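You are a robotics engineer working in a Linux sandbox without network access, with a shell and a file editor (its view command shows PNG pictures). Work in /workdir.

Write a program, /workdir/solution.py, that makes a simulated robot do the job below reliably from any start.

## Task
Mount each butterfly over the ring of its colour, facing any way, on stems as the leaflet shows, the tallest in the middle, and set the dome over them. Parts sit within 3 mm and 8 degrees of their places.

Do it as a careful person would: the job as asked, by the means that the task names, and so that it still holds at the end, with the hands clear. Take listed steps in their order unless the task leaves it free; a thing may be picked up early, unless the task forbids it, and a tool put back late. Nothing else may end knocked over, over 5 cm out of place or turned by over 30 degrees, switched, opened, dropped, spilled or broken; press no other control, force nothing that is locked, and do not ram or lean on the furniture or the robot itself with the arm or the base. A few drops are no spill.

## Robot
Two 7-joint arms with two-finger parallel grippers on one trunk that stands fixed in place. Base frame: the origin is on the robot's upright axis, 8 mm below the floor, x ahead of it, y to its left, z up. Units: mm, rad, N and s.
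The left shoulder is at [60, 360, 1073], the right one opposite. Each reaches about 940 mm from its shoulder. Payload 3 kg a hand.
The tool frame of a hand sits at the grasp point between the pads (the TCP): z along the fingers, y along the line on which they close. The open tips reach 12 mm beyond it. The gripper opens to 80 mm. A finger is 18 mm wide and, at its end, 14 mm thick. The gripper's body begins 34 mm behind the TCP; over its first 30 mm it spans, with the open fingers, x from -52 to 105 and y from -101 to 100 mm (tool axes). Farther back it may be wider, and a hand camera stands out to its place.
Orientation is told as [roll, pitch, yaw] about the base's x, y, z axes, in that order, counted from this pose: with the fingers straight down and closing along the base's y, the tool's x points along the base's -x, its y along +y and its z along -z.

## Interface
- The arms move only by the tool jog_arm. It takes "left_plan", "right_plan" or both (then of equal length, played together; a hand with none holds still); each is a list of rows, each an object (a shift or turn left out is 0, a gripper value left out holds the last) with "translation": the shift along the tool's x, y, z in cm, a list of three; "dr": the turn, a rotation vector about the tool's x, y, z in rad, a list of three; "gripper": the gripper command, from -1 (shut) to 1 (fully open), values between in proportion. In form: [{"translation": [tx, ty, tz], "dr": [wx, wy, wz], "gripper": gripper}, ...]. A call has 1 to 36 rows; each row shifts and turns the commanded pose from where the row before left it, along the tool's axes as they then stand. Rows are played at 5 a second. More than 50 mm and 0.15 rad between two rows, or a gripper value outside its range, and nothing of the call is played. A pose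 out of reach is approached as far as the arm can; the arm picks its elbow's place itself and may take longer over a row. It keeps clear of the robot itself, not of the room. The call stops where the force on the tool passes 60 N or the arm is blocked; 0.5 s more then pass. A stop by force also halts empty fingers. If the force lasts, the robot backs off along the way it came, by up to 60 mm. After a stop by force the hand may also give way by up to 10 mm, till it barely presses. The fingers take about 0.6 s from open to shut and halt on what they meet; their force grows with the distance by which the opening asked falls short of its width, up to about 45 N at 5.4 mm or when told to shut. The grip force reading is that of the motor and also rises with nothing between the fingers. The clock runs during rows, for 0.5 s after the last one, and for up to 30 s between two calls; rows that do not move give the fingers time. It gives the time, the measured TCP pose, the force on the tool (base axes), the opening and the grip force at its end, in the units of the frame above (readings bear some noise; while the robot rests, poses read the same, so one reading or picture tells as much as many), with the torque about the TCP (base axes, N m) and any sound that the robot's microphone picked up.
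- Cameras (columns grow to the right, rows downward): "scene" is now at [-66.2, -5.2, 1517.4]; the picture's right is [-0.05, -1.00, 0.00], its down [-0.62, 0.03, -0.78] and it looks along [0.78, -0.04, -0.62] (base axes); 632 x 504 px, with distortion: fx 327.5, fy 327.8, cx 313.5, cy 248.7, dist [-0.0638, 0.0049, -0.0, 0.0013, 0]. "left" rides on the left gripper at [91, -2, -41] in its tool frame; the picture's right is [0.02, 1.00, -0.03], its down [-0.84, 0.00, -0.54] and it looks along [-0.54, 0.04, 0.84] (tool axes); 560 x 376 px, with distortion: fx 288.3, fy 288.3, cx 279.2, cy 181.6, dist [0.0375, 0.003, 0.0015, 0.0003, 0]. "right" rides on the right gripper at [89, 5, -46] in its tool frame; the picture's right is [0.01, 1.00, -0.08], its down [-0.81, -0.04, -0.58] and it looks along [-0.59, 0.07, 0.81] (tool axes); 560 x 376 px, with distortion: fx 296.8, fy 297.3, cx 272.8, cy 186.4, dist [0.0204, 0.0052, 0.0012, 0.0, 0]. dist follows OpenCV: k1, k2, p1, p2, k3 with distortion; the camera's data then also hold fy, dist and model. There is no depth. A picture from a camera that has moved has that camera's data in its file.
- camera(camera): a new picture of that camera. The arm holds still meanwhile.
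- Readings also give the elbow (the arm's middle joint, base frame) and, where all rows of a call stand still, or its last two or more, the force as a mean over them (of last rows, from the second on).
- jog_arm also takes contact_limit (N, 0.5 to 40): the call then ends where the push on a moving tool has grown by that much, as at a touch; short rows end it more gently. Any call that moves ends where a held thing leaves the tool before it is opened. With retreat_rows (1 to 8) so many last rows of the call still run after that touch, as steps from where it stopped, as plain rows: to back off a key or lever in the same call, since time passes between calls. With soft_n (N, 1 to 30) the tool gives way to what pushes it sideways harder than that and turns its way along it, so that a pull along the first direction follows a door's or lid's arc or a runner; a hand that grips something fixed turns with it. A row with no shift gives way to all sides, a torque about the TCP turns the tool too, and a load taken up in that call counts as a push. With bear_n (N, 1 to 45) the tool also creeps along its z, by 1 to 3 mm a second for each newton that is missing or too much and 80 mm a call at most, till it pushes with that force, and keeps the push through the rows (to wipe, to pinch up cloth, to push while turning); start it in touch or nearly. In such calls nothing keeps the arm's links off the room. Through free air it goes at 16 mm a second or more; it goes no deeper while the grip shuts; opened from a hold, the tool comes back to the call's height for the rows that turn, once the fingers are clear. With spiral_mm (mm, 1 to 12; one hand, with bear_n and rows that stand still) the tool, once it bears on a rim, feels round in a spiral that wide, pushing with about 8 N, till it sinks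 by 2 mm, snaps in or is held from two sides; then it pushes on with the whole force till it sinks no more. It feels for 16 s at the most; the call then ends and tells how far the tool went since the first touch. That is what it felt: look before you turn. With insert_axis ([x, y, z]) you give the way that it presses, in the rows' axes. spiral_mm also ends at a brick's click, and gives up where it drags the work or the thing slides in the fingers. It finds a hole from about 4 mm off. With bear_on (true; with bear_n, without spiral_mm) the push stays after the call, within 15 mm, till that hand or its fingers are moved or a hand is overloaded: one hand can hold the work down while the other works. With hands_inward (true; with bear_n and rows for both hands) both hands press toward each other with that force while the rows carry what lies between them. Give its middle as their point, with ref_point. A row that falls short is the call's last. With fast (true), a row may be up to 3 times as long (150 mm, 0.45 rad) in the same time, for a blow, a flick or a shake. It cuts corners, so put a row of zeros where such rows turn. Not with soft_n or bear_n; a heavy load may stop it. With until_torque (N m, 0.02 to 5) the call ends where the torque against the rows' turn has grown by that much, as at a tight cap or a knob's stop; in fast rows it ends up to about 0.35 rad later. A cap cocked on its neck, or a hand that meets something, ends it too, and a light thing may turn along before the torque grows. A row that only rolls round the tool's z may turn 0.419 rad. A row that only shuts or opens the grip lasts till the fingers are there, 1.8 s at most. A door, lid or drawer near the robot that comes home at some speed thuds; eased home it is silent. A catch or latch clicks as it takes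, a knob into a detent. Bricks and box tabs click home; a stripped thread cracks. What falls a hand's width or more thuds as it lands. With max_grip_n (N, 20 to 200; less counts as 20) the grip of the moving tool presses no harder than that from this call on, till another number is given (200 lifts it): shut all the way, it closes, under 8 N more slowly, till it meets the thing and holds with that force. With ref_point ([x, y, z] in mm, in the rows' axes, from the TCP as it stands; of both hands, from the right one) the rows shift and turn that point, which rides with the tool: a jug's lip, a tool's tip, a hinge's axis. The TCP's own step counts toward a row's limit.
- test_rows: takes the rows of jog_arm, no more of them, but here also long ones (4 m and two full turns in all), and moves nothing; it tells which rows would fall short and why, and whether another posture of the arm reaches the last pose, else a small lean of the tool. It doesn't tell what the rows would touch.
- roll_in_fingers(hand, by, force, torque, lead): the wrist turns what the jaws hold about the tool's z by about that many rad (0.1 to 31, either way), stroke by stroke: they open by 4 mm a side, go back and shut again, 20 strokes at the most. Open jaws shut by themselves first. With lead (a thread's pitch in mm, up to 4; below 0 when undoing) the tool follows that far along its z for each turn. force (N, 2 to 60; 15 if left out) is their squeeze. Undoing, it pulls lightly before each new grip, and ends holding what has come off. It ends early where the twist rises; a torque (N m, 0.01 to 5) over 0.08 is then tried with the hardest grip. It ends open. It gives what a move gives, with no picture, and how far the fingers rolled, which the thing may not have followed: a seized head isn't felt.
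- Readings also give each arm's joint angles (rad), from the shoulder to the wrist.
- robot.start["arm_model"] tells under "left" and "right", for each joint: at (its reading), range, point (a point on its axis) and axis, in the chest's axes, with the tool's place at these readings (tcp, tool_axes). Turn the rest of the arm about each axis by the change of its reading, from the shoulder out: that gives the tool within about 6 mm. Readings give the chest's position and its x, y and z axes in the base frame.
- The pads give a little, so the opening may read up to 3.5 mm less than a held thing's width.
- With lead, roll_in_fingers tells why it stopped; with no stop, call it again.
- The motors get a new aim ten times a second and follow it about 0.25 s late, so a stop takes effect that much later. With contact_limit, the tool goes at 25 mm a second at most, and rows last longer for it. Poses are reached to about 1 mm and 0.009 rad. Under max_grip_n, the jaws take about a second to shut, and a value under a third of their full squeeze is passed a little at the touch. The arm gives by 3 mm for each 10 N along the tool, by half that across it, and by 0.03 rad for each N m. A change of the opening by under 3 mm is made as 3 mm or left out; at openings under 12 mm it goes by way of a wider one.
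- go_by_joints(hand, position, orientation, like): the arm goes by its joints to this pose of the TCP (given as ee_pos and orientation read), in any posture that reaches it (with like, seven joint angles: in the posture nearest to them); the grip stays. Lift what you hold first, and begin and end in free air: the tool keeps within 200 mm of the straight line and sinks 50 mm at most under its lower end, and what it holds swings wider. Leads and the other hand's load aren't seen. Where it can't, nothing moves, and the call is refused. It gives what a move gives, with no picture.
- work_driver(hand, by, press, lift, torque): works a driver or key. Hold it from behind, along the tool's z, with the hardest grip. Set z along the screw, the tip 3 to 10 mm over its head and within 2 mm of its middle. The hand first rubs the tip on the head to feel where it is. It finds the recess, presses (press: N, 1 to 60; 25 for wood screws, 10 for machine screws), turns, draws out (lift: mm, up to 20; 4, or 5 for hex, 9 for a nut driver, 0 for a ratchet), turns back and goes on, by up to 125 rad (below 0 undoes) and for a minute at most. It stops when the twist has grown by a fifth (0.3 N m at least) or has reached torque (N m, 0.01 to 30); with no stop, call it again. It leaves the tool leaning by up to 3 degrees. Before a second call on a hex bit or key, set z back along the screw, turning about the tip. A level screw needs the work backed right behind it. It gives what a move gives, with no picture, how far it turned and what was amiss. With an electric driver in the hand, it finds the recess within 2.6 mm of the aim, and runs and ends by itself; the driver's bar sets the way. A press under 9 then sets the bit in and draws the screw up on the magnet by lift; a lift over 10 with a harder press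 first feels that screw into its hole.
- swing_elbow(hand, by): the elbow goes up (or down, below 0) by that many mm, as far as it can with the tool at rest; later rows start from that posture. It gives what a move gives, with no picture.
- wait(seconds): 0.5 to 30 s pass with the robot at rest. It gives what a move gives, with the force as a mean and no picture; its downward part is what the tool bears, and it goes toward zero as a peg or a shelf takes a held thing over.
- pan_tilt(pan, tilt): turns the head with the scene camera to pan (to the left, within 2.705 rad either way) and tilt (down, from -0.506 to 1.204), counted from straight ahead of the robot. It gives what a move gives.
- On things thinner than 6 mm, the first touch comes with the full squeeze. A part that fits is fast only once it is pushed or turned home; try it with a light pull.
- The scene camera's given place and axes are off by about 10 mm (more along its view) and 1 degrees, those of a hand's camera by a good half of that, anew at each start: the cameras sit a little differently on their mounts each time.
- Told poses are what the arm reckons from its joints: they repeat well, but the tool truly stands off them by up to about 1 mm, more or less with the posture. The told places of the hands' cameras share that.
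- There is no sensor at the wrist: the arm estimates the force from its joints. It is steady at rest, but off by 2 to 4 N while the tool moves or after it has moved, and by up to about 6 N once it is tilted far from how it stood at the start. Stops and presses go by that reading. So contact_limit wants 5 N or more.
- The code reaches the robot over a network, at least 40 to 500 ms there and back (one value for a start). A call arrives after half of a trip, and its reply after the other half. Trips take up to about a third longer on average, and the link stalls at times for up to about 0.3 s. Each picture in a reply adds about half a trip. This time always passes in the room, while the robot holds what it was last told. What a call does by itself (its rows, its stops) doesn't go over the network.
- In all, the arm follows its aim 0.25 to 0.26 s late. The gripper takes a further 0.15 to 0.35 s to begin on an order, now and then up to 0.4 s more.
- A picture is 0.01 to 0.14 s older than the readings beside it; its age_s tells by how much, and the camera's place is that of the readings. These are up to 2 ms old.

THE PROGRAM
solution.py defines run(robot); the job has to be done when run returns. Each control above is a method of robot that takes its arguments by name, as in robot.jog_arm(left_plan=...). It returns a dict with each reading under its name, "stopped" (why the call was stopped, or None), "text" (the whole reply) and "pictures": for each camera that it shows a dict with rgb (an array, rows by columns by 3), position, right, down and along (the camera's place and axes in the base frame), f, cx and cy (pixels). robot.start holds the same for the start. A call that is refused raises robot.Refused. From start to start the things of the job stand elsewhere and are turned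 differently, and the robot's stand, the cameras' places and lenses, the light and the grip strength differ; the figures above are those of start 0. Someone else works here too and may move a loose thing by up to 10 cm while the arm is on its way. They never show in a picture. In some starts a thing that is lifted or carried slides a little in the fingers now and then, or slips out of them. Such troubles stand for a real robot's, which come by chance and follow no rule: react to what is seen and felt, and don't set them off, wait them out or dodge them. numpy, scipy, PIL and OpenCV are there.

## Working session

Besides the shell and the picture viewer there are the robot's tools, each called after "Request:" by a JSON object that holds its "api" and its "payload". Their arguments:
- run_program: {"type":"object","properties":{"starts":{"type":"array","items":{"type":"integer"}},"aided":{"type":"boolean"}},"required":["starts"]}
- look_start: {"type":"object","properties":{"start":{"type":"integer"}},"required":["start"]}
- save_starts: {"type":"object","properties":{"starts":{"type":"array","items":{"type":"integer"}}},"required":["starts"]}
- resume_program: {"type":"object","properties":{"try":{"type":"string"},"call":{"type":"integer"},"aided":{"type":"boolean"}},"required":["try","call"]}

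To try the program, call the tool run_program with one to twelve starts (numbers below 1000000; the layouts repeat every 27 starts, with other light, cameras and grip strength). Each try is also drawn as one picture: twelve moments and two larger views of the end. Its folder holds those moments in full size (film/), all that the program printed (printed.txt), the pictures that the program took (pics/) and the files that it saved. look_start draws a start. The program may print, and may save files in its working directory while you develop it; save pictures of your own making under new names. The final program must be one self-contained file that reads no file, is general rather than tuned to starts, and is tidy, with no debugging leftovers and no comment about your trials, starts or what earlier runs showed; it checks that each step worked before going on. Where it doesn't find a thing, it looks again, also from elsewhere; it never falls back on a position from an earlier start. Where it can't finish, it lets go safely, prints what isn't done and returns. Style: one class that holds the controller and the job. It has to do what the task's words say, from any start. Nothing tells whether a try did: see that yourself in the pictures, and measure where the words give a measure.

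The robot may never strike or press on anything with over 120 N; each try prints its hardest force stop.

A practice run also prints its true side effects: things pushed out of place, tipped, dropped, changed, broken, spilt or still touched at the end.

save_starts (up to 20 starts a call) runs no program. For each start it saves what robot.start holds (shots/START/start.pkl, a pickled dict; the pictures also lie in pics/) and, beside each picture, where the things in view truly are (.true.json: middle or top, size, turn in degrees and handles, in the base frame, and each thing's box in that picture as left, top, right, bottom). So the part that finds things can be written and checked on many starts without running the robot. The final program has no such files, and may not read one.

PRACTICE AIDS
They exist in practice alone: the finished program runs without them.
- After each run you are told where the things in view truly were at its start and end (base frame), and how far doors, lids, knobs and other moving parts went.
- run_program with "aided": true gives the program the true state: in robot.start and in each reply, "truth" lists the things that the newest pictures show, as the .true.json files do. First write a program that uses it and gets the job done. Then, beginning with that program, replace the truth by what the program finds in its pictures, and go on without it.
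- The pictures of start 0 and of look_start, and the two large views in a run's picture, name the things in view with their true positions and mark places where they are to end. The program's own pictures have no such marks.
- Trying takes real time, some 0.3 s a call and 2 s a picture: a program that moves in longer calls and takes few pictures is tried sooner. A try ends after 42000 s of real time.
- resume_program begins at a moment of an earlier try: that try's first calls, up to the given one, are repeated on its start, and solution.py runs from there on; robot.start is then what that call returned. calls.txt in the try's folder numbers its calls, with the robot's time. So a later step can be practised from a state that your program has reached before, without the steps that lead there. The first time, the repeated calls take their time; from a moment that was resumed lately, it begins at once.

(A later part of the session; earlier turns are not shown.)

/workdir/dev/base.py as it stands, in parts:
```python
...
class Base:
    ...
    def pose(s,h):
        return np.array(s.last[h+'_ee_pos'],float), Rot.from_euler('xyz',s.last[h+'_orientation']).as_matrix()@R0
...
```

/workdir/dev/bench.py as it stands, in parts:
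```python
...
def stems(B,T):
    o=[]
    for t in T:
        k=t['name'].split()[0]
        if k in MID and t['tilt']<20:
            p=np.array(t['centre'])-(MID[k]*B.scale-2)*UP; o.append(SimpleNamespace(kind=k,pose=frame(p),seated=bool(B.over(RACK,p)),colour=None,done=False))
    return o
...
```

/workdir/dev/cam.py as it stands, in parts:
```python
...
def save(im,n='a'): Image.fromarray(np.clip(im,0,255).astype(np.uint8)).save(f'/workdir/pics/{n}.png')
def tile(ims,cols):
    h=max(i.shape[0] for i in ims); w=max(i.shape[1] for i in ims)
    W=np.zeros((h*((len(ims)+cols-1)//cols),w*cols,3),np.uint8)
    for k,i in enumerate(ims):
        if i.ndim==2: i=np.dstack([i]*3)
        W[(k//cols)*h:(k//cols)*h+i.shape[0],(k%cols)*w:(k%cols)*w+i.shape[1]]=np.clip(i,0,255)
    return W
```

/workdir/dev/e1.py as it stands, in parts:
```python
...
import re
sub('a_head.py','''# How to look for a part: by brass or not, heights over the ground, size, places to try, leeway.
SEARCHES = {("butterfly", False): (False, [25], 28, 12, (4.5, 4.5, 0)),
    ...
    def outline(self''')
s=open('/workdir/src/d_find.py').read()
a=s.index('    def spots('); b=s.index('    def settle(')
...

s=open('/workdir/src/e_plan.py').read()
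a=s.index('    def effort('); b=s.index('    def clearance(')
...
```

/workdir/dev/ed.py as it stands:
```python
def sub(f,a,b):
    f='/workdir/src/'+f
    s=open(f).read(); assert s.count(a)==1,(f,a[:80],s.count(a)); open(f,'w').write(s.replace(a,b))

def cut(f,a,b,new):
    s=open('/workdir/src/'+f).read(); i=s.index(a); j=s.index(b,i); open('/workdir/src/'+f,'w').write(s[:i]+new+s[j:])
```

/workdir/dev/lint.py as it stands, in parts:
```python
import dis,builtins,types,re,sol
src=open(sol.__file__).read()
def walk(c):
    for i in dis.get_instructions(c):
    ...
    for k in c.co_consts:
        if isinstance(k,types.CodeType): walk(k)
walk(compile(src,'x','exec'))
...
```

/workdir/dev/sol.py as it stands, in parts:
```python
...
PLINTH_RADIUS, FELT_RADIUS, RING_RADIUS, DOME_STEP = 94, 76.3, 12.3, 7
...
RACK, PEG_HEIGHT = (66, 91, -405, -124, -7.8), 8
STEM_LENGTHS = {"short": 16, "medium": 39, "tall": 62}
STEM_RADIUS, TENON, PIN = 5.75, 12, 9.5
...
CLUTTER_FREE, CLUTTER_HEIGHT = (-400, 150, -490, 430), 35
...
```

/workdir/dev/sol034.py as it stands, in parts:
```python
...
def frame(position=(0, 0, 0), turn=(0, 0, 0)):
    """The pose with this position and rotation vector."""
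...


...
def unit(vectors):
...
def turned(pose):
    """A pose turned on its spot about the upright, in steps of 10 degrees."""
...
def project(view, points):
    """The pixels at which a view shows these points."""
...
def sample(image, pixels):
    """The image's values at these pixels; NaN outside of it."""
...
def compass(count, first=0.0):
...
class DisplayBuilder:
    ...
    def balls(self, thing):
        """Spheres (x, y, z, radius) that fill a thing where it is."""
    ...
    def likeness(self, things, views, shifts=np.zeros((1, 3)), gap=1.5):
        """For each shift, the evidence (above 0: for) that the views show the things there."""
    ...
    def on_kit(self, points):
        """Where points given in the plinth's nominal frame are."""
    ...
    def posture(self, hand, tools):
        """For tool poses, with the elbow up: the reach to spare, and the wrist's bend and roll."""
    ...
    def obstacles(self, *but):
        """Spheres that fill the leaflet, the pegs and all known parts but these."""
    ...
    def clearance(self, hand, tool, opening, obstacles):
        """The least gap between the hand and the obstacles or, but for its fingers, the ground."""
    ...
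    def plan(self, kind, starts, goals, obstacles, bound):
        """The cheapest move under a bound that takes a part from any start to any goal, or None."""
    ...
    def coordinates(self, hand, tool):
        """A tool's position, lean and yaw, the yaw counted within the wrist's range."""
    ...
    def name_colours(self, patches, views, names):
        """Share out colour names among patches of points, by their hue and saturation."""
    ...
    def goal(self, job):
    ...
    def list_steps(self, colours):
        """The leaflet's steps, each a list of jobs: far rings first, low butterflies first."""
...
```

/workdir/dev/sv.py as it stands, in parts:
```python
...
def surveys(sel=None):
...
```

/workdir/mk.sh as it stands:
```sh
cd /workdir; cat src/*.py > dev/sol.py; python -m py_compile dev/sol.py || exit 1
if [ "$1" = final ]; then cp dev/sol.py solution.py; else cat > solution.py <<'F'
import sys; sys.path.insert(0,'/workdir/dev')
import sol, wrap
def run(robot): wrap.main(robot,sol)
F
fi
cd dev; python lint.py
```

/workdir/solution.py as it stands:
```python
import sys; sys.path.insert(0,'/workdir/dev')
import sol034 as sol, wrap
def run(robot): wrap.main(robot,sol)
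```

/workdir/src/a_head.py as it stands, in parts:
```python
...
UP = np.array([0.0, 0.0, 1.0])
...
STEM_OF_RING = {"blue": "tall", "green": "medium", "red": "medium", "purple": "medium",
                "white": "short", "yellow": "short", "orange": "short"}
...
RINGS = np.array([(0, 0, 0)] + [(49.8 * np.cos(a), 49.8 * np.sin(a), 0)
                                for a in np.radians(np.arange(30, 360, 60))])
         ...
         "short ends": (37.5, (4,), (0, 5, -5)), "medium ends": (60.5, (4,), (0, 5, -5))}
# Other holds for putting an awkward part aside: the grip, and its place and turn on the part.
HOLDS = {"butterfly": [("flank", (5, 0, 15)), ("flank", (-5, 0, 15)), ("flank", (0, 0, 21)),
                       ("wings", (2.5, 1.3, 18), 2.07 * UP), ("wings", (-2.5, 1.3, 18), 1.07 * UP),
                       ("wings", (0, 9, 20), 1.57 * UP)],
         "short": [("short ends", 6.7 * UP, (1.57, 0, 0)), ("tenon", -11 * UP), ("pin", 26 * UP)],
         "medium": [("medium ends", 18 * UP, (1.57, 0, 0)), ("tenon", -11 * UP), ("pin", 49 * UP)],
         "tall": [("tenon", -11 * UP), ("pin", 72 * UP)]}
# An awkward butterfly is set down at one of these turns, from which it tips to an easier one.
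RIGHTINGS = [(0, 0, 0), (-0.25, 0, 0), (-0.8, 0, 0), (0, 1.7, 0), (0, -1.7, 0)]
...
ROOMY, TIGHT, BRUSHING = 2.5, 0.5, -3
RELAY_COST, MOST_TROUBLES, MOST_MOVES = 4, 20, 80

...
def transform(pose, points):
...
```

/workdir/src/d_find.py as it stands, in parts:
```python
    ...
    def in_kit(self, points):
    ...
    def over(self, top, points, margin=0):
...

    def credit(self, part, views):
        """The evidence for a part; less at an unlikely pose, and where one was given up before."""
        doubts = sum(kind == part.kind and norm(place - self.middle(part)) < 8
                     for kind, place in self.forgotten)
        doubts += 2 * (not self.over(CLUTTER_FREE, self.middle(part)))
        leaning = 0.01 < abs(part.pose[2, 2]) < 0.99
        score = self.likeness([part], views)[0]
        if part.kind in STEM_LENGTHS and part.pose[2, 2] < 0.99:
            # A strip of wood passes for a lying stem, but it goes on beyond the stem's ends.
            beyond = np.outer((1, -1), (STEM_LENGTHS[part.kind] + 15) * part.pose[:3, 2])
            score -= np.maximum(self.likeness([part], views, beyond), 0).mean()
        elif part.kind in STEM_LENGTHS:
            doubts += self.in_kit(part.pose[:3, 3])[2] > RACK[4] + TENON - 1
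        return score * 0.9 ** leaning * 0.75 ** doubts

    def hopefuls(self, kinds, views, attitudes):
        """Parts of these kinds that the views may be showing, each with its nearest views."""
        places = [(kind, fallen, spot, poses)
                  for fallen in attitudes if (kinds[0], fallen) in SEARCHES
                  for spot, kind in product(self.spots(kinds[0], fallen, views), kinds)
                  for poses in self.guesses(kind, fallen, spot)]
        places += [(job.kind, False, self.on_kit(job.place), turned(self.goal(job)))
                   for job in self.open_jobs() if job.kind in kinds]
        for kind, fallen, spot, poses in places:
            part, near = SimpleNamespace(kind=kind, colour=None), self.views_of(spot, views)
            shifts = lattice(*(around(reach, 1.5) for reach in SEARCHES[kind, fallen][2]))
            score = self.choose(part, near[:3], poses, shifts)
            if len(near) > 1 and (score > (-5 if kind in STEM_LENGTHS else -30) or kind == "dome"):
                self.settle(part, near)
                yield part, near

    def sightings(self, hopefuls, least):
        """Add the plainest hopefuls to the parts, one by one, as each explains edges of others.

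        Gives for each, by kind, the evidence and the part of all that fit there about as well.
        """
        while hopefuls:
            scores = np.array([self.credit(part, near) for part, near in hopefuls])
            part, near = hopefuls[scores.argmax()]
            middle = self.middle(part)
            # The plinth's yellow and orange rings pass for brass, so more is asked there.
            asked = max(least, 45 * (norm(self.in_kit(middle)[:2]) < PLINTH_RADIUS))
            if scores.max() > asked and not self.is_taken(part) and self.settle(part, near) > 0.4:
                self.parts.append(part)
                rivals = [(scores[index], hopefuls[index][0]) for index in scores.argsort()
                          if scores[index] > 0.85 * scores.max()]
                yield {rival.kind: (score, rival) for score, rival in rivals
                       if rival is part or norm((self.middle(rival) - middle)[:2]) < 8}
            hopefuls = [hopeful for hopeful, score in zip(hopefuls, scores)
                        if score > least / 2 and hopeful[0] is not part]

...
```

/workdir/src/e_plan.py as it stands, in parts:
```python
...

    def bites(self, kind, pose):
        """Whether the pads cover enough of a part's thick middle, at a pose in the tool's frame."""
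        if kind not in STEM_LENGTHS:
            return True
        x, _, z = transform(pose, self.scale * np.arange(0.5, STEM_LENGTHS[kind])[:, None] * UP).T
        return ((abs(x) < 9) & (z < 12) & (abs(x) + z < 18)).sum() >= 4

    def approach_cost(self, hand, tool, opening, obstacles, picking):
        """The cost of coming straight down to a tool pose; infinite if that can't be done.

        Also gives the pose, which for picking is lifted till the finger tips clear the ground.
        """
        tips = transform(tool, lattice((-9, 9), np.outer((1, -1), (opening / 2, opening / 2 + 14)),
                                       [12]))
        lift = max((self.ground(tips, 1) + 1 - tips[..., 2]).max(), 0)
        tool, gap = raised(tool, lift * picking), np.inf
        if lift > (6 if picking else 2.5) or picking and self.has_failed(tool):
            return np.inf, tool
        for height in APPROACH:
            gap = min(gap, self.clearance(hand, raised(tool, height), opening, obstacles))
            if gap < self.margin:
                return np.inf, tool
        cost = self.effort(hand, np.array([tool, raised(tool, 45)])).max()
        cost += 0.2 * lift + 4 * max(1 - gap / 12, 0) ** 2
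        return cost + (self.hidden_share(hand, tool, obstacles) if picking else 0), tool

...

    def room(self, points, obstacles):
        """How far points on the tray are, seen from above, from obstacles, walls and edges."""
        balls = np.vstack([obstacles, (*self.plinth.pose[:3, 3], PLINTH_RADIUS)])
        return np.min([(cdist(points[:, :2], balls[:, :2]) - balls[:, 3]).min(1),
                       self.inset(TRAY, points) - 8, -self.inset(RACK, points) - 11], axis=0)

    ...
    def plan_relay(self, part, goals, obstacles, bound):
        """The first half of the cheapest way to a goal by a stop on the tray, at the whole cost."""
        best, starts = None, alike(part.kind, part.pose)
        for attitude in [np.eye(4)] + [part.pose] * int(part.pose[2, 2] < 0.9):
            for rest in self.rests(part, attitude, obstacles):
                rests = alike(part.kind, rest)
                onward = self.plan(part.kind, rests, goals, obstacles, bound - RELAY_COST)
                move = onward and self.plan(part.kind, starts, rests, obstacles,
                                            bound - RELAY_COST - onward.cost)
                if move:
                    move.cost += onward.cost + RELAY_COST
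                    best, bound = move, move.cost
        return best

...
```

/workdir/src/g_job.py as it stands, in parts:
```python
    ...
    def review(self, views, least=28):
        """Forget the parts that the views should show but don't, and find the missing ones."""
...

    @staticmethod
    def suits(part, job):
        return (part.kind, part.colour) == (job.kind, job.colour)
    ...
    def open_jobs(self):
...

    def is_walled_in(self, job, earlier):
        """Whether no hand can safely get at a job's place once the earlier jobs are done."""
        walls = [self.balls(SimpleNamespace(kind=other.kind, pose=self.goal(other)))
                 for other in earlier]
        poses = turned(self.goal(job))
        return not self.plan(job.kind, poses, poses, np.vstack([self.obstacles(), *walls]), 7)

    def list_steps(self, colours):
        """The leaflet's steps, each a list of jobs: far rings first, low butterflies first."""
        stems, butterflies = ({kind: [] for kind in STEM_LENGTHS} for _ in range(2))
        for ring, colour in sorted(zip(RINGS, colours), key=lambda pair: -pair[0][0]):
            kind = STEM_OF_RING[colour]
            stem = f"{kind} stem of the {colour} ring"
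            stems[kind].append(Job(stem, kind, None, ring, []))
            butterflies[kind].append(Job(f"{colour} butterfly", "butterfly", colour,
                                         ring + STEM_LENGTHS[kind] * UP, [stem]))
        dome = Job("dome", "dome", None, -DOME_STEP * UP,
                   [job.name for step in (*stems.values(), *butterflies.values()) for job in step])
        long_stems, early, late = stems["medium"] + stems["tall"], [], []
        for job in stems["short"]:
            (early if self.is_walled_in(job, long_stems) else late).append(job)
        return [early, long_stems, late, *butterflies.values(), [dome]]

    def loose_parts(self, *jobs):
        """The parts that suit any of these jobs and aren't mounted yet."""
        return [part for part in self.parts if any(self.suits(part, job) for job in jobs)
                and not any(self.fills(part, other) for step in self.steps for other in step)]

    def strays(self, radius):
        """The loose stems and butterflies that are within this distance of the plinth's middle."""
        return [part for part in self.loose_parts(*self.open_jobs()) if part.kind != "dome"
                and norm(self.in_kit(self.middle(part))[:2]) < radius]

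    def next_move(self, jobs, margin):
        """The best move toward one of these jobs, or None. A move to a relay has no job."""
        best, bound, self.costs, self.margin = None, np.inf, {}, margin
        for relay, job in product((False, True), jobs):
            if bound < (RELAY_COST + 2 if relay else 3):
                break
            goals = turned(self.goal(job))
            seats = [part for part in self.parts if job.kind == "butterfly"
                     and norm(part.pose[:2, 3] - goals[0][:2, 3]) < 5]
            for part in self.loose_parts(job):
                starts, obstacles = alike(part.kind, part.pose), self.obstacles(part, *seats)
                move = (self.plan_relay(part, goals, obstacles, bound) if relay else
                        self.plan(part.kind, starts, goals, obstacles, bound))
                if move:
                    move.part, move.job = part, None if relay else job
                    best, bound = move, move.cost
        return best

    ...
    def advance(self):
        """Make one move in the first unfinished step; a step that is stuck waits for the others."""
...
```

```bash
cd /workdir; grep -B9 -A12 "can't get down" runs/034_start221/trace.txt | cut -c1-170; echo; tail -12 runs/034_start213/trace.txt | cut -c1-150; echo; grep -v "fit plinth" runs/034_start212/trace.txt | sed -n '/detect 3 short/p; /TAKE short/,$p' | grep -v "inhand\|lower\|TRUE" | cut -c1-190 | sed -n '1p; 14,75p'
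```

```text
[82 158]   inhand [-0.4  0.2 -0.1] [-0.2 -0.3 -0.1] 11.6
[82 158]   fit plinth 0.96 [241] d [0.4 0.1 0.2] [0.  0.  0.1]
[84 163]   lower [ 0.  -0.3 -0.3] [-1.3, -1.0, 2.6]
[88 167]   fit plinth 0.95 [227] d [ 0.2 -0.  -0.1] [0. 0. 0.]
[88 167]   DONE tall stem of the blue ring
[88 167] TAKE short  right  cost 0.5 [(-15, 40), (-15, 20)] [ 117.5 -304.8  -21.5]
[92 175]   slide short 52 [0. 0. 0.]
[92 175]   fit short 0.54 [62, 66] d [0.1 0.2 0. ] [0. 0. 0.]
[93 178]   play right [ -2.7   0.7 -12.    0.2  -0.1   0.1] stopped in row 8 (right hand): the force on the tool changed by as much as  23.5 [-0.9, -1.2, 1.7]
[93 178] !! take RuntimeError("the fingers can't get down to the short part")
[98 185]   fit plinth 0.80 [149, 0] d [-0.6  0.5 -0.2] [0. 0. 0.]
[98 185] TAKE short  right  cost 0.5 [(-15, -10), (-15, 20)] [  59.5 -446.9  -21.2]
[102 194]   slide short 75 [1. 0. 0.]
[102 194]   fit short 0.87 [62, 67] d [0.  0.1 0. ] [0. 0. 0.]
[104 198]   held w 10.4
[107 203]   TRUE-est (tool axes) [ 1.3 -0.3  1.2] tilt 0
[107 203]   fit short 0.00 [7] d [ 0. -0. -0.] [ 0. -0. -0.]
[107 203]   inhand [0. 0. 0.] [-0.  0.  0.] 10.4
[107 203]   fit plinth 0.93 [222] d [-0.1  0.5  0.1] [ 0.  0. -0.]
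[109 208]   lower [-0.2  0.4 -0.4] [0.5, -0.3, 1.7]
[113 212]   fit plinth 0.93 [213] d [0.1 0.2 0.1] [ 0.   0.  -0.1]
[113 212]   DONE short stem of the orange ring

[312 693]   TRUE-est (tool axes) [ 0.  -0.1  6.6] tilt 0
[312 693]   fit dome 0.68 [189] d [-0.3  0.3 -0.6] [-0.2  0.  -0. ]
[312 693]   inhand [0.4 0.2 5.1] [-0.2  0.  -0. ] 24.2
[312 693]   fit plinth 0.95 [109] d [ 0.6 -0.3 -0.9] [0.  0.  0.1]
[314 698]   TRUE-est (tool axes) [ 0.1 -0.5  1.5] tilt 0
[314 698]   fit dome 0.55 [164] d [ 0.  -0.2 -0.1] [-0. -0. -0.]
[314 698]   inhand [-0.1 -0.2  0.1] [-0. -0. -0.] 24.2
[314 698]   fit plinth 0.88 [127] d [-0.2  0.3  0. ] [ 0.   0.  -0.1]
[316 704]   lower [-0.9 -0.2 -0.5] [1.7, -0.2, -2.5]
[320 708]   fit plinth 0.91 [121] d [ 0.1  0.  -0.2] [0. 0. 0.]
[320 708] !! mount RuntimeError("the dome isn't plainly seen in its place")
[324 716]   fit plinth 0.74 [152, 140] d [-0.3  0.   0.6] [ 0.  0. -0.]

[28 69] detect 3 short 11 (28,) t[78, -307, -8]:226 m[58, -389, -10]:221 m[55, -278, -10]:206 m[78, -223, -8]:159 s[-98, 119, -10]:167 s[-123, -184, -21]:111 s[176, -250, -28]L:133
[58 149] TAKE medium  right  cost 0.2 [(-5, 10), (-5, 30)] [  57.8 -388.7   -9.7]
[62 156]   slide medium 92 [0. 0. 0.]
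[62 156]   fit medium 0.68 [82, 82] d [-0.5  0.1  0. ] [0. 0. 0.]
[64 161]   held w 10.4
[67 166]   fit medium 0.64 [37] d [ 0.4 -0.1  0.2] [-0.4 -0.3 -0. ]
[73 178]   DONE medium stem of the red ring
[73 178] TAKE medium  right  cost 0.4 [(-10, -20), (-10, 30)] [  55.1 -278.4   -9.7]
[77 184]   slide medium 84 [0. 0. 0.]
[77 184]   fit medium 0.82 [63, 84] d [ 0.2 -0.5  0. ] [ 0.  0. -0.]
[79 189]   held w 11.2
[82 194]   fit medium 0.55 [52] d [0.1 0.4 0.3] [-0.  -0.1  0. ]
[88 206]   DONE medium stem of the purple ring
[88 206] TAKE tall  right  cost 0.3 [(-15, 10), (-15, 30)] [  78.3 -306.9   -7.8]
[92 212]   slide tall 104 [0. 0. 0.]
[92 212]   fit tall 0.86 [96, 93] d [0.  0.4 0. ] [0. 0. 0.]
[94 217]   held w 10.8
[97 221]   fit tall 0.69 [52] d [-0.  -0.1  0.1] [-0.4 -0.  -0.1]
[103 233]   DONE tall stem of the blue ring
[103 233] TAKE short  left  cost 1.2 [(-15, -40), (-15, -90)] [-122.9 -184.5  -21.3]
[109 250]   slide short 77 [0. 1. 0.]
[109 250]   fit short 0.87 [63, 66] d [ 0.1 -0.4  0. ] [0. 0. 0.]
[111 255]   held w 10.1
[114 260]   fit short 0.35 [18] d [-0.2 -0.  -0.1] [ 0.1 -0.1  0. ]
[120 271]   DONE short stem of the white ring
[120 271] planned 30
[120 271] TAKE short  right RELAY cost 16.9 [(-20, -9), (-20, -40)] [ 175.5 -250.2  -27.7]
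[126 305]   slide short 59 [ 2. -1.  0.]
[126 305]   fit short 0.61 [64, 61] d [-0.1  0.5  0. ] [-1.7 -0.  -0. ]
[126 305]   fit short 0.59 [64, 60] d [0. 0. 0.] [-0.2 -0.  -0. ]
[127 308]   play right [-2.8  0.4 -4.5  0.  -0.3 -0.3] None 16.6 [-2.6, 1.8, 5.1]
[128 310]   play right [-2.2 -0.1 -8.3  0.1  0.2  0.2] stopped in row 3 (right hand): the force on the tool changed by as much as  16.6 [-0.3, 1.6, 0.4]
[130 314]   FORGET short [ 177.6 -250.3  -27.7]
[130 314] !! take RuntimeError("the fingers didn't close on the short part")
[139 331] detect 1 short 4 (60,) 
[161 399] detect 1 short 14 (28,) s[-77, -7, -1]L:65
[161 399] TAKE short  left RELAY cost 1.3 [(-15, -9), (-15, -10)] [-76.7  -6.9  -1.2]
[165 436]   slide short 14 [-1. -2.  0.]
[165 436]   fit short 0.30 [67, 69] d [-0.2  0.4  0. ] [ 0.7  0.  -0. ]
[165 436]   fit short 0.30 [67, 69] d [0. 0. 0.] [ 0.  0. -0.]
[165 436]   FORGET short [-77.6  -8.7  -1.2]
[165 436] !! close_in RuntimeError("the short part isn't where it was seen")
[174 453] detect 1 short 4 (60,) s[-45, -18, 6]L:65
[174 453] TAKE short  left RELAY cost 2.2 [(42, -187), (-15, 0)] [-44.9 -18.5   6.3]
[179 498]   slide short 16 [ 1. -1.  0.]
[179 498]   fit short 0.31 [45, 67] d [ 0.   1.7 -3. ] [ 9.5 -1.4 -2. ]
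[179 498]   fit short 0.29 [50, 66] d [ 0.4  0.2 -1.1] [ 5.2  5.3 -1.1]
[179 498]   FORGET short [-43.7 -17.4   2.1]
[179 498] !! close_in RuntimeError("the short part isn't where it was seen")
[188 521] detect 1 short 4 (60,) s[-46, 65, 5]L:82
[188 521] TAKE short  left RELAY cost 6.1 [(63, -159), (-20, 0)] [-46.   64.9   4.8]
[193 566]   slide short -2 [ 5. -4.  0.]
[193 566]   fit short 0.22 [0, 55] d [ 0.4  1.6 -3.1] [-3.6 -4.3  0.3]
[193 566]   fit short 0.25 [0, 55] d [ 0.3  0.3 -1.8] [ 0.5 -2.1 -0. ]
[193 566]   FORGET short [-39.9  63.8  -0.2]
[193 566] !! close_in RuntimeError("the short part isn't where it was seen")
[203 590] detect 1 short 4 (60,) s[-34, 72, 2]L:90
[203 590] TAKE short  left RELAY cost 4.6 [(45, -169), (-40, 0)] [-33.6  72.5   2.3]
[208 635]   slide short 3 [5. 2. 0.]
[208 635]   fit short 0.21 [71, 70] d [-0.5 -0.6  0.1] [3.7 4.3 0. ]
[208 635]   fit short 0.22 [71, 71] d [0.7 0.  0.2] [ 0.  -2.2  0. ]
[208 635]   FORGET short [-27.6  75.1   2.6]
[208 635] !! close_in RuntimeError("the short part isn't where it was seen")
```

```bash
cd /workdir/dev; cat > /tmp/e.py <<'E'
from ed import *
cut('d_find.py','    def credit(self','    def hopefuls(self','''    def radius(self, part):
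        """How far a part is from the plinth's axis."""
        return norm(self.in_kit(self.middle(part))[:2])

    def credit(self, part, views):
        """The evidence for a part; less where others pass for one, or one was given up before."""
        middle, score = self.middle(part), self.likeness([part], views)[0]
        doubts = sum(kind == part.kind and norm(place - middle) < 8
                     for kind, place in self.forgotten)
        doubts += 2 * (not self.over(CLUTTER_FREE, middle, 35))
        if part.kind in STEM_LENGTHS and part.pose[2, 2] < 0.99:
            # A strip of wood passes for a lying stem, but it goes on beyond the stem's ends.
            beyond = np.outer((1, -1), (STEM_LENGTHS[part.kind] + 15) * part.pose[:3, 2])
            score -= np.maximum(self.likeness([part], views, beyond), 0).mean()
            doubts += 1.5 * (self.radius(part) < PLINTH_RADIUS)
        elif part.kind in STEM_LENGTHS:
            # A stem in the rack passes for a shorter one that stands on top of it.
            doubts += self.in_kit(part.pose[:3, 3])[2] > RACK[4] + TENON - 1
        leaning = 0.01 < abs(part.pose[2, 2]) < 0.99
        return score * 0.9 ** leaning * 0.75 ** doubts

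''')
sub('d_find.py','45 * (norm(self.in_kit(middle)[:2]) < PLINTH_RADIUS))','45 * (self.radius(part) < PLINTH_RADIUS))')
sub('g_job.py','''        return [part for part in self.loose_parts(*self.open_jobs()) if part.kind != "dome"
                and norm(self.in_kit(self.middle(part))[:2]) < radius]''','''        return [part for part in self.loose_parts(*self.open_jobs())
                if part.kind != "dome" and self.radius(part) < radius]''')
E
PYTHONPATH=. python /tmp/e.py; cd ..; sh mk.sh; cd dev; cp -r /tmp/d /tmp/d_old; (python t42.py 0 > /tmp/a.txt & python t42.py 1 > /tmp/b.txt; wait) 2>&1 | tail -3; cat /tmp/a.txt /tmp/b.txt
```

```text
1626 lines; long: []
Still running in the background as job /tmp/bash_jobs.1000/209dd1fe08a2 (pid 11830).
```

```bash
for i in $(seq 57); do [ -f /tmp/bash_jobs.1000/209dd1fe08a2/rc ] && break; sleep 10; done; cat /tmp/a.txt /tmp/b.txt; ls /tmp/d | wc -l; find /tmp/d -mmin -35 -type f | wc -l
```

```text
145/5 45  ok116 MISS b t90 v4
154/3 107  ok138 BAD s t99 s77 d4(t90)
154/5 44  ok193 BAD b t160 s23 d7(t58)
155/1 85  ok249 BAD m t65 s56 d933(t90)
155/3 128  BAD t t94 s132 d78(t68) ok88
ok,bad,newmissed,new [83, 4, 1, 31]
141/7 49  ok214 BAD b t66 s34 d3(t58)
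155/0 31  BAD m t70 s88 d933(t90) MISS m t90 v2
155/2 102  ok119 BAD m t90 s63 d931(t90)
ok,bad,newmissed,new [85, 3, 1, 31]
60
60
```

```bash
cd /workdir/dev; cat > t60.py <<'E'
from sv import *
R=[]
for s,B,V,T in surveys():
    if not len(B.leaflet): print(s,'no leaflet'); continue
    P=B.leaflet[:,:3].reshape(32,-1,3); a=unit(P[-1,0]-P[0,0]); u=unit(P[0,-1]-P[0,0]); n=np.cross(a,u); w=norm(P[-1,0]-P[0,0])+22; o=P[0,0]-11*a-5*u-11*n
    g=o+np.linspace(.72*w,0,288)[:,None,None]*u+np.linspace(w,0,400)[None,:,None]*a
    C=[(np.isfinite(x).mean()*abs(unit(g[144,200]-v.pose[:3,3])@n)**.3,x) for v in V for x in [sample(v.rgb+0*v.layers,project(v,g))]]
    R.append((s,*max(C,key=lambda c:c[0])))
R.sort(key=lambda r:-r[1]); ref=np.nan_to_num(R[0][2],nan=200); G=lambda x:cv2.GaussianBlur(x.mean(-1),(0,0),2); A=[]
for s,c,x in R:
    W=np.eye(3,dtype=np.float32); m=np.isfinite(x[...,0]).astype(np.uint8)
    try:
        for sg in (15,5): cc,W=cv2.findTransformECC(G(ref),G(np.nan_to_num(x,nan=200)),W,cv2.MOTION_HOMOGRAPHY,(3,60,1e-4),m,sg)
    except cv2.error: cc=0
    y=cv2.warpPerspective(x,W,(400,288),flags=cv2.WARP_INVERSE_MAP|cv2.INTER_LINEAR,borderValue=(np.nan,)*3); y=y/np.nanpercentile(y.reshape(-1,3),80,axis=0)*225; A.append((cc,s,y))
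A.sort(key=lambda a:a[0]); print([(s,round(c,2)) for c,s,_ in A[:10]],round(np.median([a[0] for a in A]),2))
S=np.array([a[2] for a in A]); med=np.nanmedian(S,0); ch=lambda z:z-z.mean(-1,keepdims=True); dev=np.nanpercentile(abs(ch(S)-ch(med)).max(-1),97,axis=0)
save(tile([np.nan_to_num(np.clip(z,0,255)).astype(np.uint8) for z in [med,np.dstack([dev*3]*3)]+[a[2] for a in A[:4]]],3))
E
python t60.py 2>&1 | grep -v Warn | tail -5
```

```text
  S=np.array([a[2] for a in A]); med=np.nanmedian(S,0); ch=lambda z:z-z.mean(-1,keepdims=True); dev=np.nanpercentile(abs(ch(S)-ch(med)).max(-1),97,axis=0)
  return fnb._ureduce(a,
[('4', 0.62), ('148', 0.69), ('198', 0.81), ('8', 0.81), ('2777', 0.82), ('134', 0.84), ('204', 0.88), ('127', 0.88), ('196', 0.88), ('23', 0.89)] 0.94
```

View /workdir/pics/a.png

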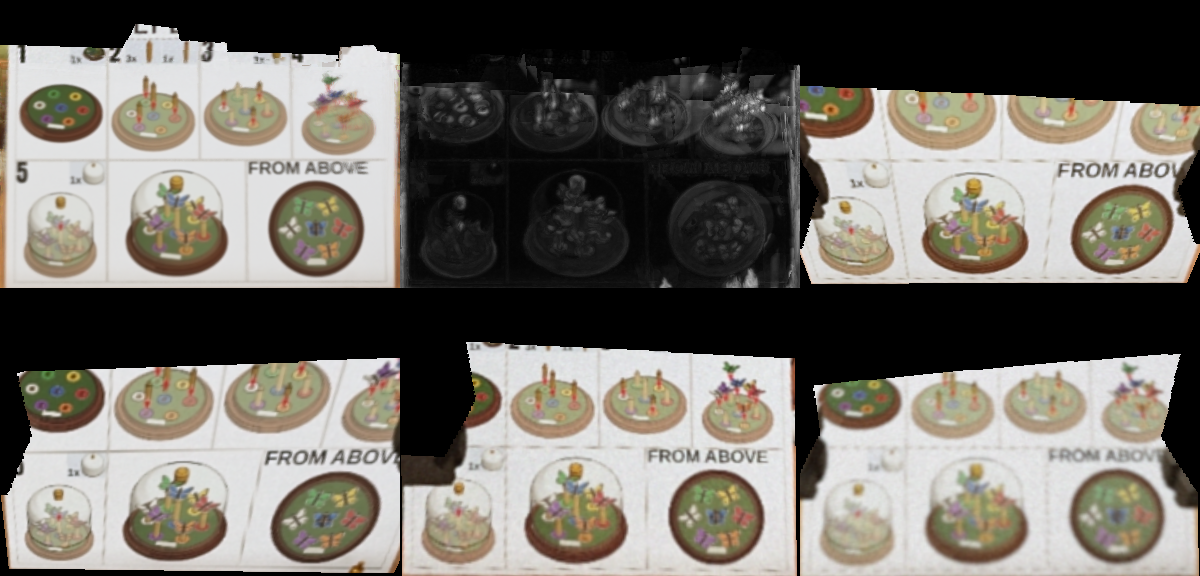

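```bash
cd /workdir/dev; (python svgrab.py 0 & python svgrab.py 1; wait) 2>&1 | tail -3; cat > t61.py <<'E'
from sv import *
for s,B,V,T in surveys():
    if B.plinth.pose[0,3]<770: continue
    for t in T:
        if t['kind']=='dome': B.parts.append(SimpleNamespace(kind='dome',colour=None,pose=frame(t['centre']-72*B.scale*UP))); break
    names=B.name_colours([B.on_kit(r+9.5*compass(16)) for r in RINGS],V,sorted(STEM_OF_RING)); st=B.list_steps(names)
    W=np.vstack([B.obstacles()]+[B.balls(SimpleNamespace(kind=j.kind,pose=B.goal(j))) for j in st[1]]); j=(st[0]+st[2])[0]; o=[]
    for B.margin in (ROOMY,TIGHT,BRUSHING):
        B.costs={}; P=turned(B.goal(j)); m=B.plan('short',P,P,W,np.inf)
        o.append(m and f"{m.cost:.1f}{m.hand[0]} gap{B.clearance(m.hand,m.pick,17.5,W):.1f} sp{B.posture(m.hand,m.pick)[0]:.0f}")
        if m: break
    if st[0] or m.cost>4: print(s,int(s)%27,B.plinth.pose[:3,3].round(),round(B.scale,2),'EARLY'*len(st[0]),o)
E
python t61.py; ls /tmp/sv | wc -l
```

```text
1 1 [817. 150. 855.] 1.03  ['5.3l gap5.6 sp2']
2 2 [795.  66. 850.] 1.0  ['4.5l gap5.1 sp12']
5 5 [792.  50. 851.] 1.01  ['6.2l gap3.5 sp9']
14 14 [798.  10. 853.] 1.01 EARLY ['9.9r gap4.5 sp19']
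23 23 [790.  28. 846.] 0.97 EARLY [None, '12.5r gap1.3 sp18']
27 0 [816.  40. 862.] 0.99 EARLY [None, None, '14.6r gap-2.5 sp8']
113 5 [791.  50. 849.] 1.0  ['6.3l gap3.2 sp10']
124 16 [771.  24. 848.] 1.01  ['5.5l gap3.8 sp13']
131 23 [791.  27. 847.] 0.97 EARLY [None, '12.4r gap1.4 sp18']
163 1 [817. 149. 855.] 1.03  ['5.3l gap5.6 sp2']
164 2 [795.  67. 850.] 1.01  ['4.4l gap5.1 sp13']
178 16 [772.  24. 849.] 1.02  ['5.6l gap3.8 sp12']
190 1 [818. 149. 856.] 1.03  ['5.4l gap5.6 sp1']
191 2 [795.  66. 850.] 1.01  ['4.5l gap5.1 sp12']
194 5 [791.  49. 850.] 1.0  ['6.0l gap3.7 sp9']
212 23 [790.  27. 846.] 0.97 EARLY [None, '10.4l gap0.5 sp1']
216 0 [816.  42. 862.] 0.99 EARLY [None, None, '14.7r gap-2.5 sp8']
217 1 [817. 150. 855.] 1.03  ['5.2l gap5.6 sp3']
218 2 [795.  67. 850.] 1.0  ['4.4l gap5.1 sp13']
221 5 [791.  50. 850.] 1.0  ['5.9l gap3.7 sp9']
2777 23 [791.  27. 846.] 0.97 EARLY [None, '8.4l gap2.3 sp1']
76
```

```bash
cd /workdir/dev; cat > t62.py <<'E'
from sv import *
ln=lambda t:round(np.degrees(np.arctan2(t[2,0],-t[2,2])))
for s,B,V,T in surveys(['14','23','27','212','216','217','221']):
    for t in T:
        if t['kind']=='dome': B.parts.append(SimpleNamespace(kind='dome',colour=None,pose=frame(t['centre']-72*B.scale*UP))); break
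    names=B.name_colours([B.on_kit(r+9.5*compass(16)) for r in RINGS],V,sorted(STEM_OF_RING)); st=B.list_steps(names)
    walls=[B.balls(SimpleNamespace(kind=j.kind,pose=B.goal(j))) for j in st[1]]; W=np.vstack([B.obstacles()]+walls); j=(st[0]+st[2])[0]
    for hold,h in (('short',14),('short',17),('short',19),('pin',22.5),('pin',25)):
        sol.GRIPS[hold]=(*GRIPS[hold][:2],(h,))
        for B.margin in (ROOMY,TIGHT,BRUSHING):
            B.costs={}; P=turned(B.goal(j)); m=B.plan(hold,turned(frame((600,0,1000))),P,W,np.inf)
            if m: break
        if m:
            t=m.motion@m.pick; w=GRIPS[hold][0]+GRIPS[hold][1][0]
            print(s,hold,h,f"{m.cost:.1f}{m.hand[0]} tilt{ln(t)} yaw{np.degrees(B.coordinates(m.hand,t)[6]):.0f} sp{B.posture(m.hand,t)[0]:.0f} bend{B.posture(m.hand,t)[1]:.2f}",[round(B.clearance(m.hand,t,w,x)) for x in [B.leaflet]+walls])
        else: print(s,hold,h,None)
E
python t62.py; grep -h "held w [34]\." ../runs/0*/trace.txt | wc -l
```

```text
14 short 14 6.0r tilt65 yaw-100 sp19 bend0.99 [10, 10, 4, 10, 10]
14 short 17 5.5r tilt55 yaw-100 sp19 bend0.92 [18, 21, 4, 21, 21]
14 short 19 4.8r tilt45 yaw-100 sp16 bend0.89 [23, 27, 3, 27, 20]
14 pin 22.5 2.9r tilt-20 yaw70 sp1 bend0.98 [38, 34, 6, 39, 11]
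14 pin 25 2.3r tilt-20 yaw70 sp2 bend0.99 [39, 34, 8, 40, 12]
23 short 14 7.0r tilt60 yaw-100 sp18 bend0.92 [15, 15, 1, 15, 15]
23 short 17 3.9l tilt-15 yaw-10 sp0 bend0.94 [34, 8, 10, 15, 3]
23 short 19 5.7r tilt40 yaw-100 sp12 bend0.87 [28, 28, 1, 28, 18]
23 pin 22.5 3.3l tilt-15 yaw-10 sp0 bend0.94 [39, 14, 13, 18, 4]
23 pin 25 2.5r tilt-25 yaw70 sp9 bend0.87 [39, 32, 7, 37, 12]
27 short 14 7.8r tilt-30 yaw50 sp8 bend0.66 [22, 22, -2, 12, -2]
27 short 17 7.1r tilt-30 yaw50 sp9 bend0.66 [25, 25, -2, 14, -1]
27 short 19 8.7r tilt-40 yaw60 sp14 bend0.61 [6, 6, -3, 6, 6]
27 pin 22.5 5.5r tilt-30 yaw50 sp9 bend0.66 [30, 27, 1, 19, 1]
27 pin 25 5.1r tilt-30 yaw50 sp9 bend0.67 [33, 27, 3, 21, 1]
212 short 14 5.2l tilt-15 yaw-20 sp1 bend0.91 [31, 6, 4, 1, 5]
212 short 17 4.2l tilt-15 yaw-20 sp1 bend0.91 [34, 7, 6, 2, 6]
212 short 19 5.7r tilt40 yaw-100 sp12 bend0.87 [28, 28, 1, 28, 18]
212 pin 22.5 3.3r tilt-25 yaw70 sp9 bend0.87 [36, 32, 4, 36, 11]
212 pin 25 2.5r tilt-25 yaw70 sp9 bend0.87 [39, 32, 7, 38, 12]
216 short 14 7.8r tilt-30 yaw50 sp8 bend0.66 [25, 25, -2, 12, -2]
216 short 17 7.2r tilt-30 yaw50 sp8 bend0.66 [28, 27, -2, 14, -2]
216 short 19 8.9r tilt-40 yaw60 sp14 bend0.61 [9, 9, -3, 9, 9]
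216 pin 22.5 5.5r tilt-30 yaw50 sp9 bend0.67 [33, 28, 1, 19, 1]
216 pin 25 5.1r tilt-30 yaw50 sp9 bend0.67 [36, 28, 3, 21, 1]
217 short 14 2.5l tilt-10 yaw-10 sp3 bend1.02 [33, 6, 15, 20, 8]
217 short 17 1.7l tilt-10 yaw-10 sp3 bend1.02 [36, 9, 15, 22, 9]
217 short 19 None
217 pin 22.5 1.6l tilt-10 yaw-20 sp3 bend1.02 [42, 13, 14, 10, 13]
217 pin 25 1.4l tilt-10 yaw-20 sp3 bend1.03 [45, 15, 16, 12, 14]
221 short 14 2.9l tilt-15 yaw-20 sp9 bend0.86 [32, 5, 6, 4, 4]
221 short 17 2.0l tilt-15 yaw-20 sp9 bend0.87 [35, 8, 7, 6, 6]
221 short 19 5.8r tilt50 yaw-100 sp12 bend0.87 [22, 25, 3, 25, 20]
221 pin 22.5 1.5l tilt-15 yaw-20 sp10 bend0.87 [40, 13, 11, 8, 8]
221 pin 25 1.3l tilt-15 yaw-20 sp10 bend0.88 [43, 14, 13, 9, 9]
0
```

```bash
cd /workdir/dev; cp -r ../src /tmp/src_before_pin; cat > /tmp/e.py <<'E'
from ed import *
cut('e_plan.py','    def bites(self','    def approach_cost','''    def bites(self, hold, pose):
        """Whether the pads cover enough of a stem's length, at a pose in the tool's frame."""
        if hold not in SPANS:
            return True
        x, _, z = transform(pose, self.scale * (np.arange(*SPANS[hold])[:, None] + 0.5) * UP).T
        return ((abs(x) < 9) & (z < 12) & (abs(x) + z < 18)).sum() >= 4

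''')
sub('a_head.py','# An awkward butterfly is set','''SPANS = {"tenon": (-1, 11), "pin": (-10, -1),
         **{kind: (0, length) for kind, length in STEM_LENGTHS.items()}}
# An awkward butterfly is set''')
sub('a_head.py','RELAY_COST, MOST_TROUBLES, MOST_MOVES = 4, 20, 80','RELAY_COST, PIN_COST, MOST_TROUBLES, MOST_MOVES = 4, 2.5, 20, 80')
sub('a_head.py','# Other holds for putting an awkward part aside: the grip,','# Other holds for where the usual one has no room: the grip,')
sub('e_plan.py','    def room(self','''    def plan_mount(self, kind, starts, goals, obstacles, bound):
        """The cheapest move to a seat; a short stem may go in by its pin, over the taller ones."""
        move = self.plan(kind, starts, goals, obstacles, bound)
        if kind == "short" and starts[0, 2, 2] > 0.99:
            hold, place = HOLDS[kind][-1]
            other = self.plan(hold, starts @ frame(self.scale * place),
                              goals @ frame(self.scale * place), obstacles,
                              (move.cost if move else bound) - PIN_COST)
            if other:
                other.cost += PIN_COST
                return other
        return move

    def room(self''')
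sub('e_plan.py','onward = self.plan(part.kind, rests, goals,','onward = self.plan_mount(part.kind, rests, goals,')
sub('g_job.py','self.plan(part.kind, starts, goals, obstacles, bound))','self.plan_mount(part.kind, starts, goals, obstacles, bound))')
cut('g_job.py','    def is_walled_in(self','    def list_steps','    @staticmethod\n')
sub('g_job.py','def list_steps(self, colours)','def list_steps(colours)')
cut('g_job.py','        long_stems, early, late =','    def loose_parts','''        return [stems["medium"] + stems["tall"], stems["short"], *butterflies.values(), [dome]]

''')
E
PYTHONPATH=. python /tmp/e.py; cd ..; sh mk.sh; cd dev; cat > t63.py <<'E'
from sv import *
ln=lambda t:round(np.degrees(np.arctan2(t[2,0],-t[2,2])))
for s,B,V,T in surveys(sys.argv[1:]):
    B.review(V); B.steps=B.list_steps(B.name_colours([B.on_kit(r+9.5*compass(16)) for r in RINGS],V,sorted(STEM_OF_RING))); o=[]; t0=time.time()
    def take(p,m):
        B.working=m.hand; p.pose=m.motion@p.pose
        if m.cost>5 or m.hold!=p.kind or B.margin<ROOMY: o.append(f"{m.hold[:3]}{'' if m.job else 'R'}{m.hand[0]}{m.cost:.0f}{'!' if B.margin<0 else '~' if B.margin<1 else ''}({ln(m.pick)},{ln(m.motion@m.pick)})")
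    B.take=take; B.mount=B.set_down=B.inspect=lambda *a:None
    try:
        while B.open_jobs(): B.advance()
    except RuntimeError as e: o.append(str(e))
    print(s,int(s)%27,round(time.time()-t0),*o,flush=True)
E
(timeout 570 python t63.py 14 23 27 212 217 > /tmp/a.txt & timeout 570 python t63.py 131 216 221 2777 218 > /tmp/b.txt; wait) 2>&1 | tail -3; cat /tmp/a.txt /tmp/b.txt
```

```text
1632 lines; long: []
14 14 11 pinr4(-20,-20) shoRr6(0,0)
23 23 177 shoRr6~(-15,-15) shoRl16~(-15,-15) shoRr13(50,-40) pinr4(-25,-25) butr6(-20,-20)
27 0 25 pinr7(-30,-30) butRr13(0,0) butl6(30,30) butRr15(0,0) butr8(-30,-30) butr6(35,35)
212 23 99 shoRr21~(-20,-20) shoRr14(50,-40) pinr4(-25,-25) butr6(-20,-20)
217 1 36 medRr5(-20,-20) shoRr6(-5,-5) shoRr8(-15,-15) butRr7(-5,-5) butRr9(0,0)
131 23 124 the short stem of the yellow ring can't be reached
216 0 25 pinr7(-30,-30) butRr13(0,0) butl6(30,30) butRr15(0,0) butr8(-30,-30) butr7(40,40)
218 2 19 medRr5(-5,-5) pinr6(-25,-25) butRr8(-5,-5) butr6(35,35)
221 5 19 pinr5(-25,-25) shoRr5(0,0) butRr10(0,0)
2777 23 152 shoRr23!(-20,-20) shoRr12(-35,55) pinr4(-25,-25) butr6(20,20)
```

```bash
cd /workdir; cat mk.sh; wc -l src/*.py; cat solution.py; ls runs | tail -5
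```

```text
cd /workdir; cat src/*.py > dev/sol.py; python -m py_compile dev/sol.py || exit 1
if [ "$1" = final ]; then cp dev/sol.py solution.py; else cat > solution.py <<'F'
import sys; sys.path.insert(0,'/workdir/dev')
import sol, wrap
def run(robot): wrap.main(robot,sol)
F
fi
cd dev; python lint.py
  333 src/a_head.py
   84 src/b_more.py
  174 src/c_see.py
  224 src/d_find.py
  221 src/e_plan.py
  125 src/f_move.py
  470 src/g_job.py
 1631 total
import sys; sys.path.insert(0,'/workdir/dev')
import sol, wrap
def run(robot): wrap.main(robot,sol)
034_start219
034_start220
034_start221
034_start222
034_start223
```

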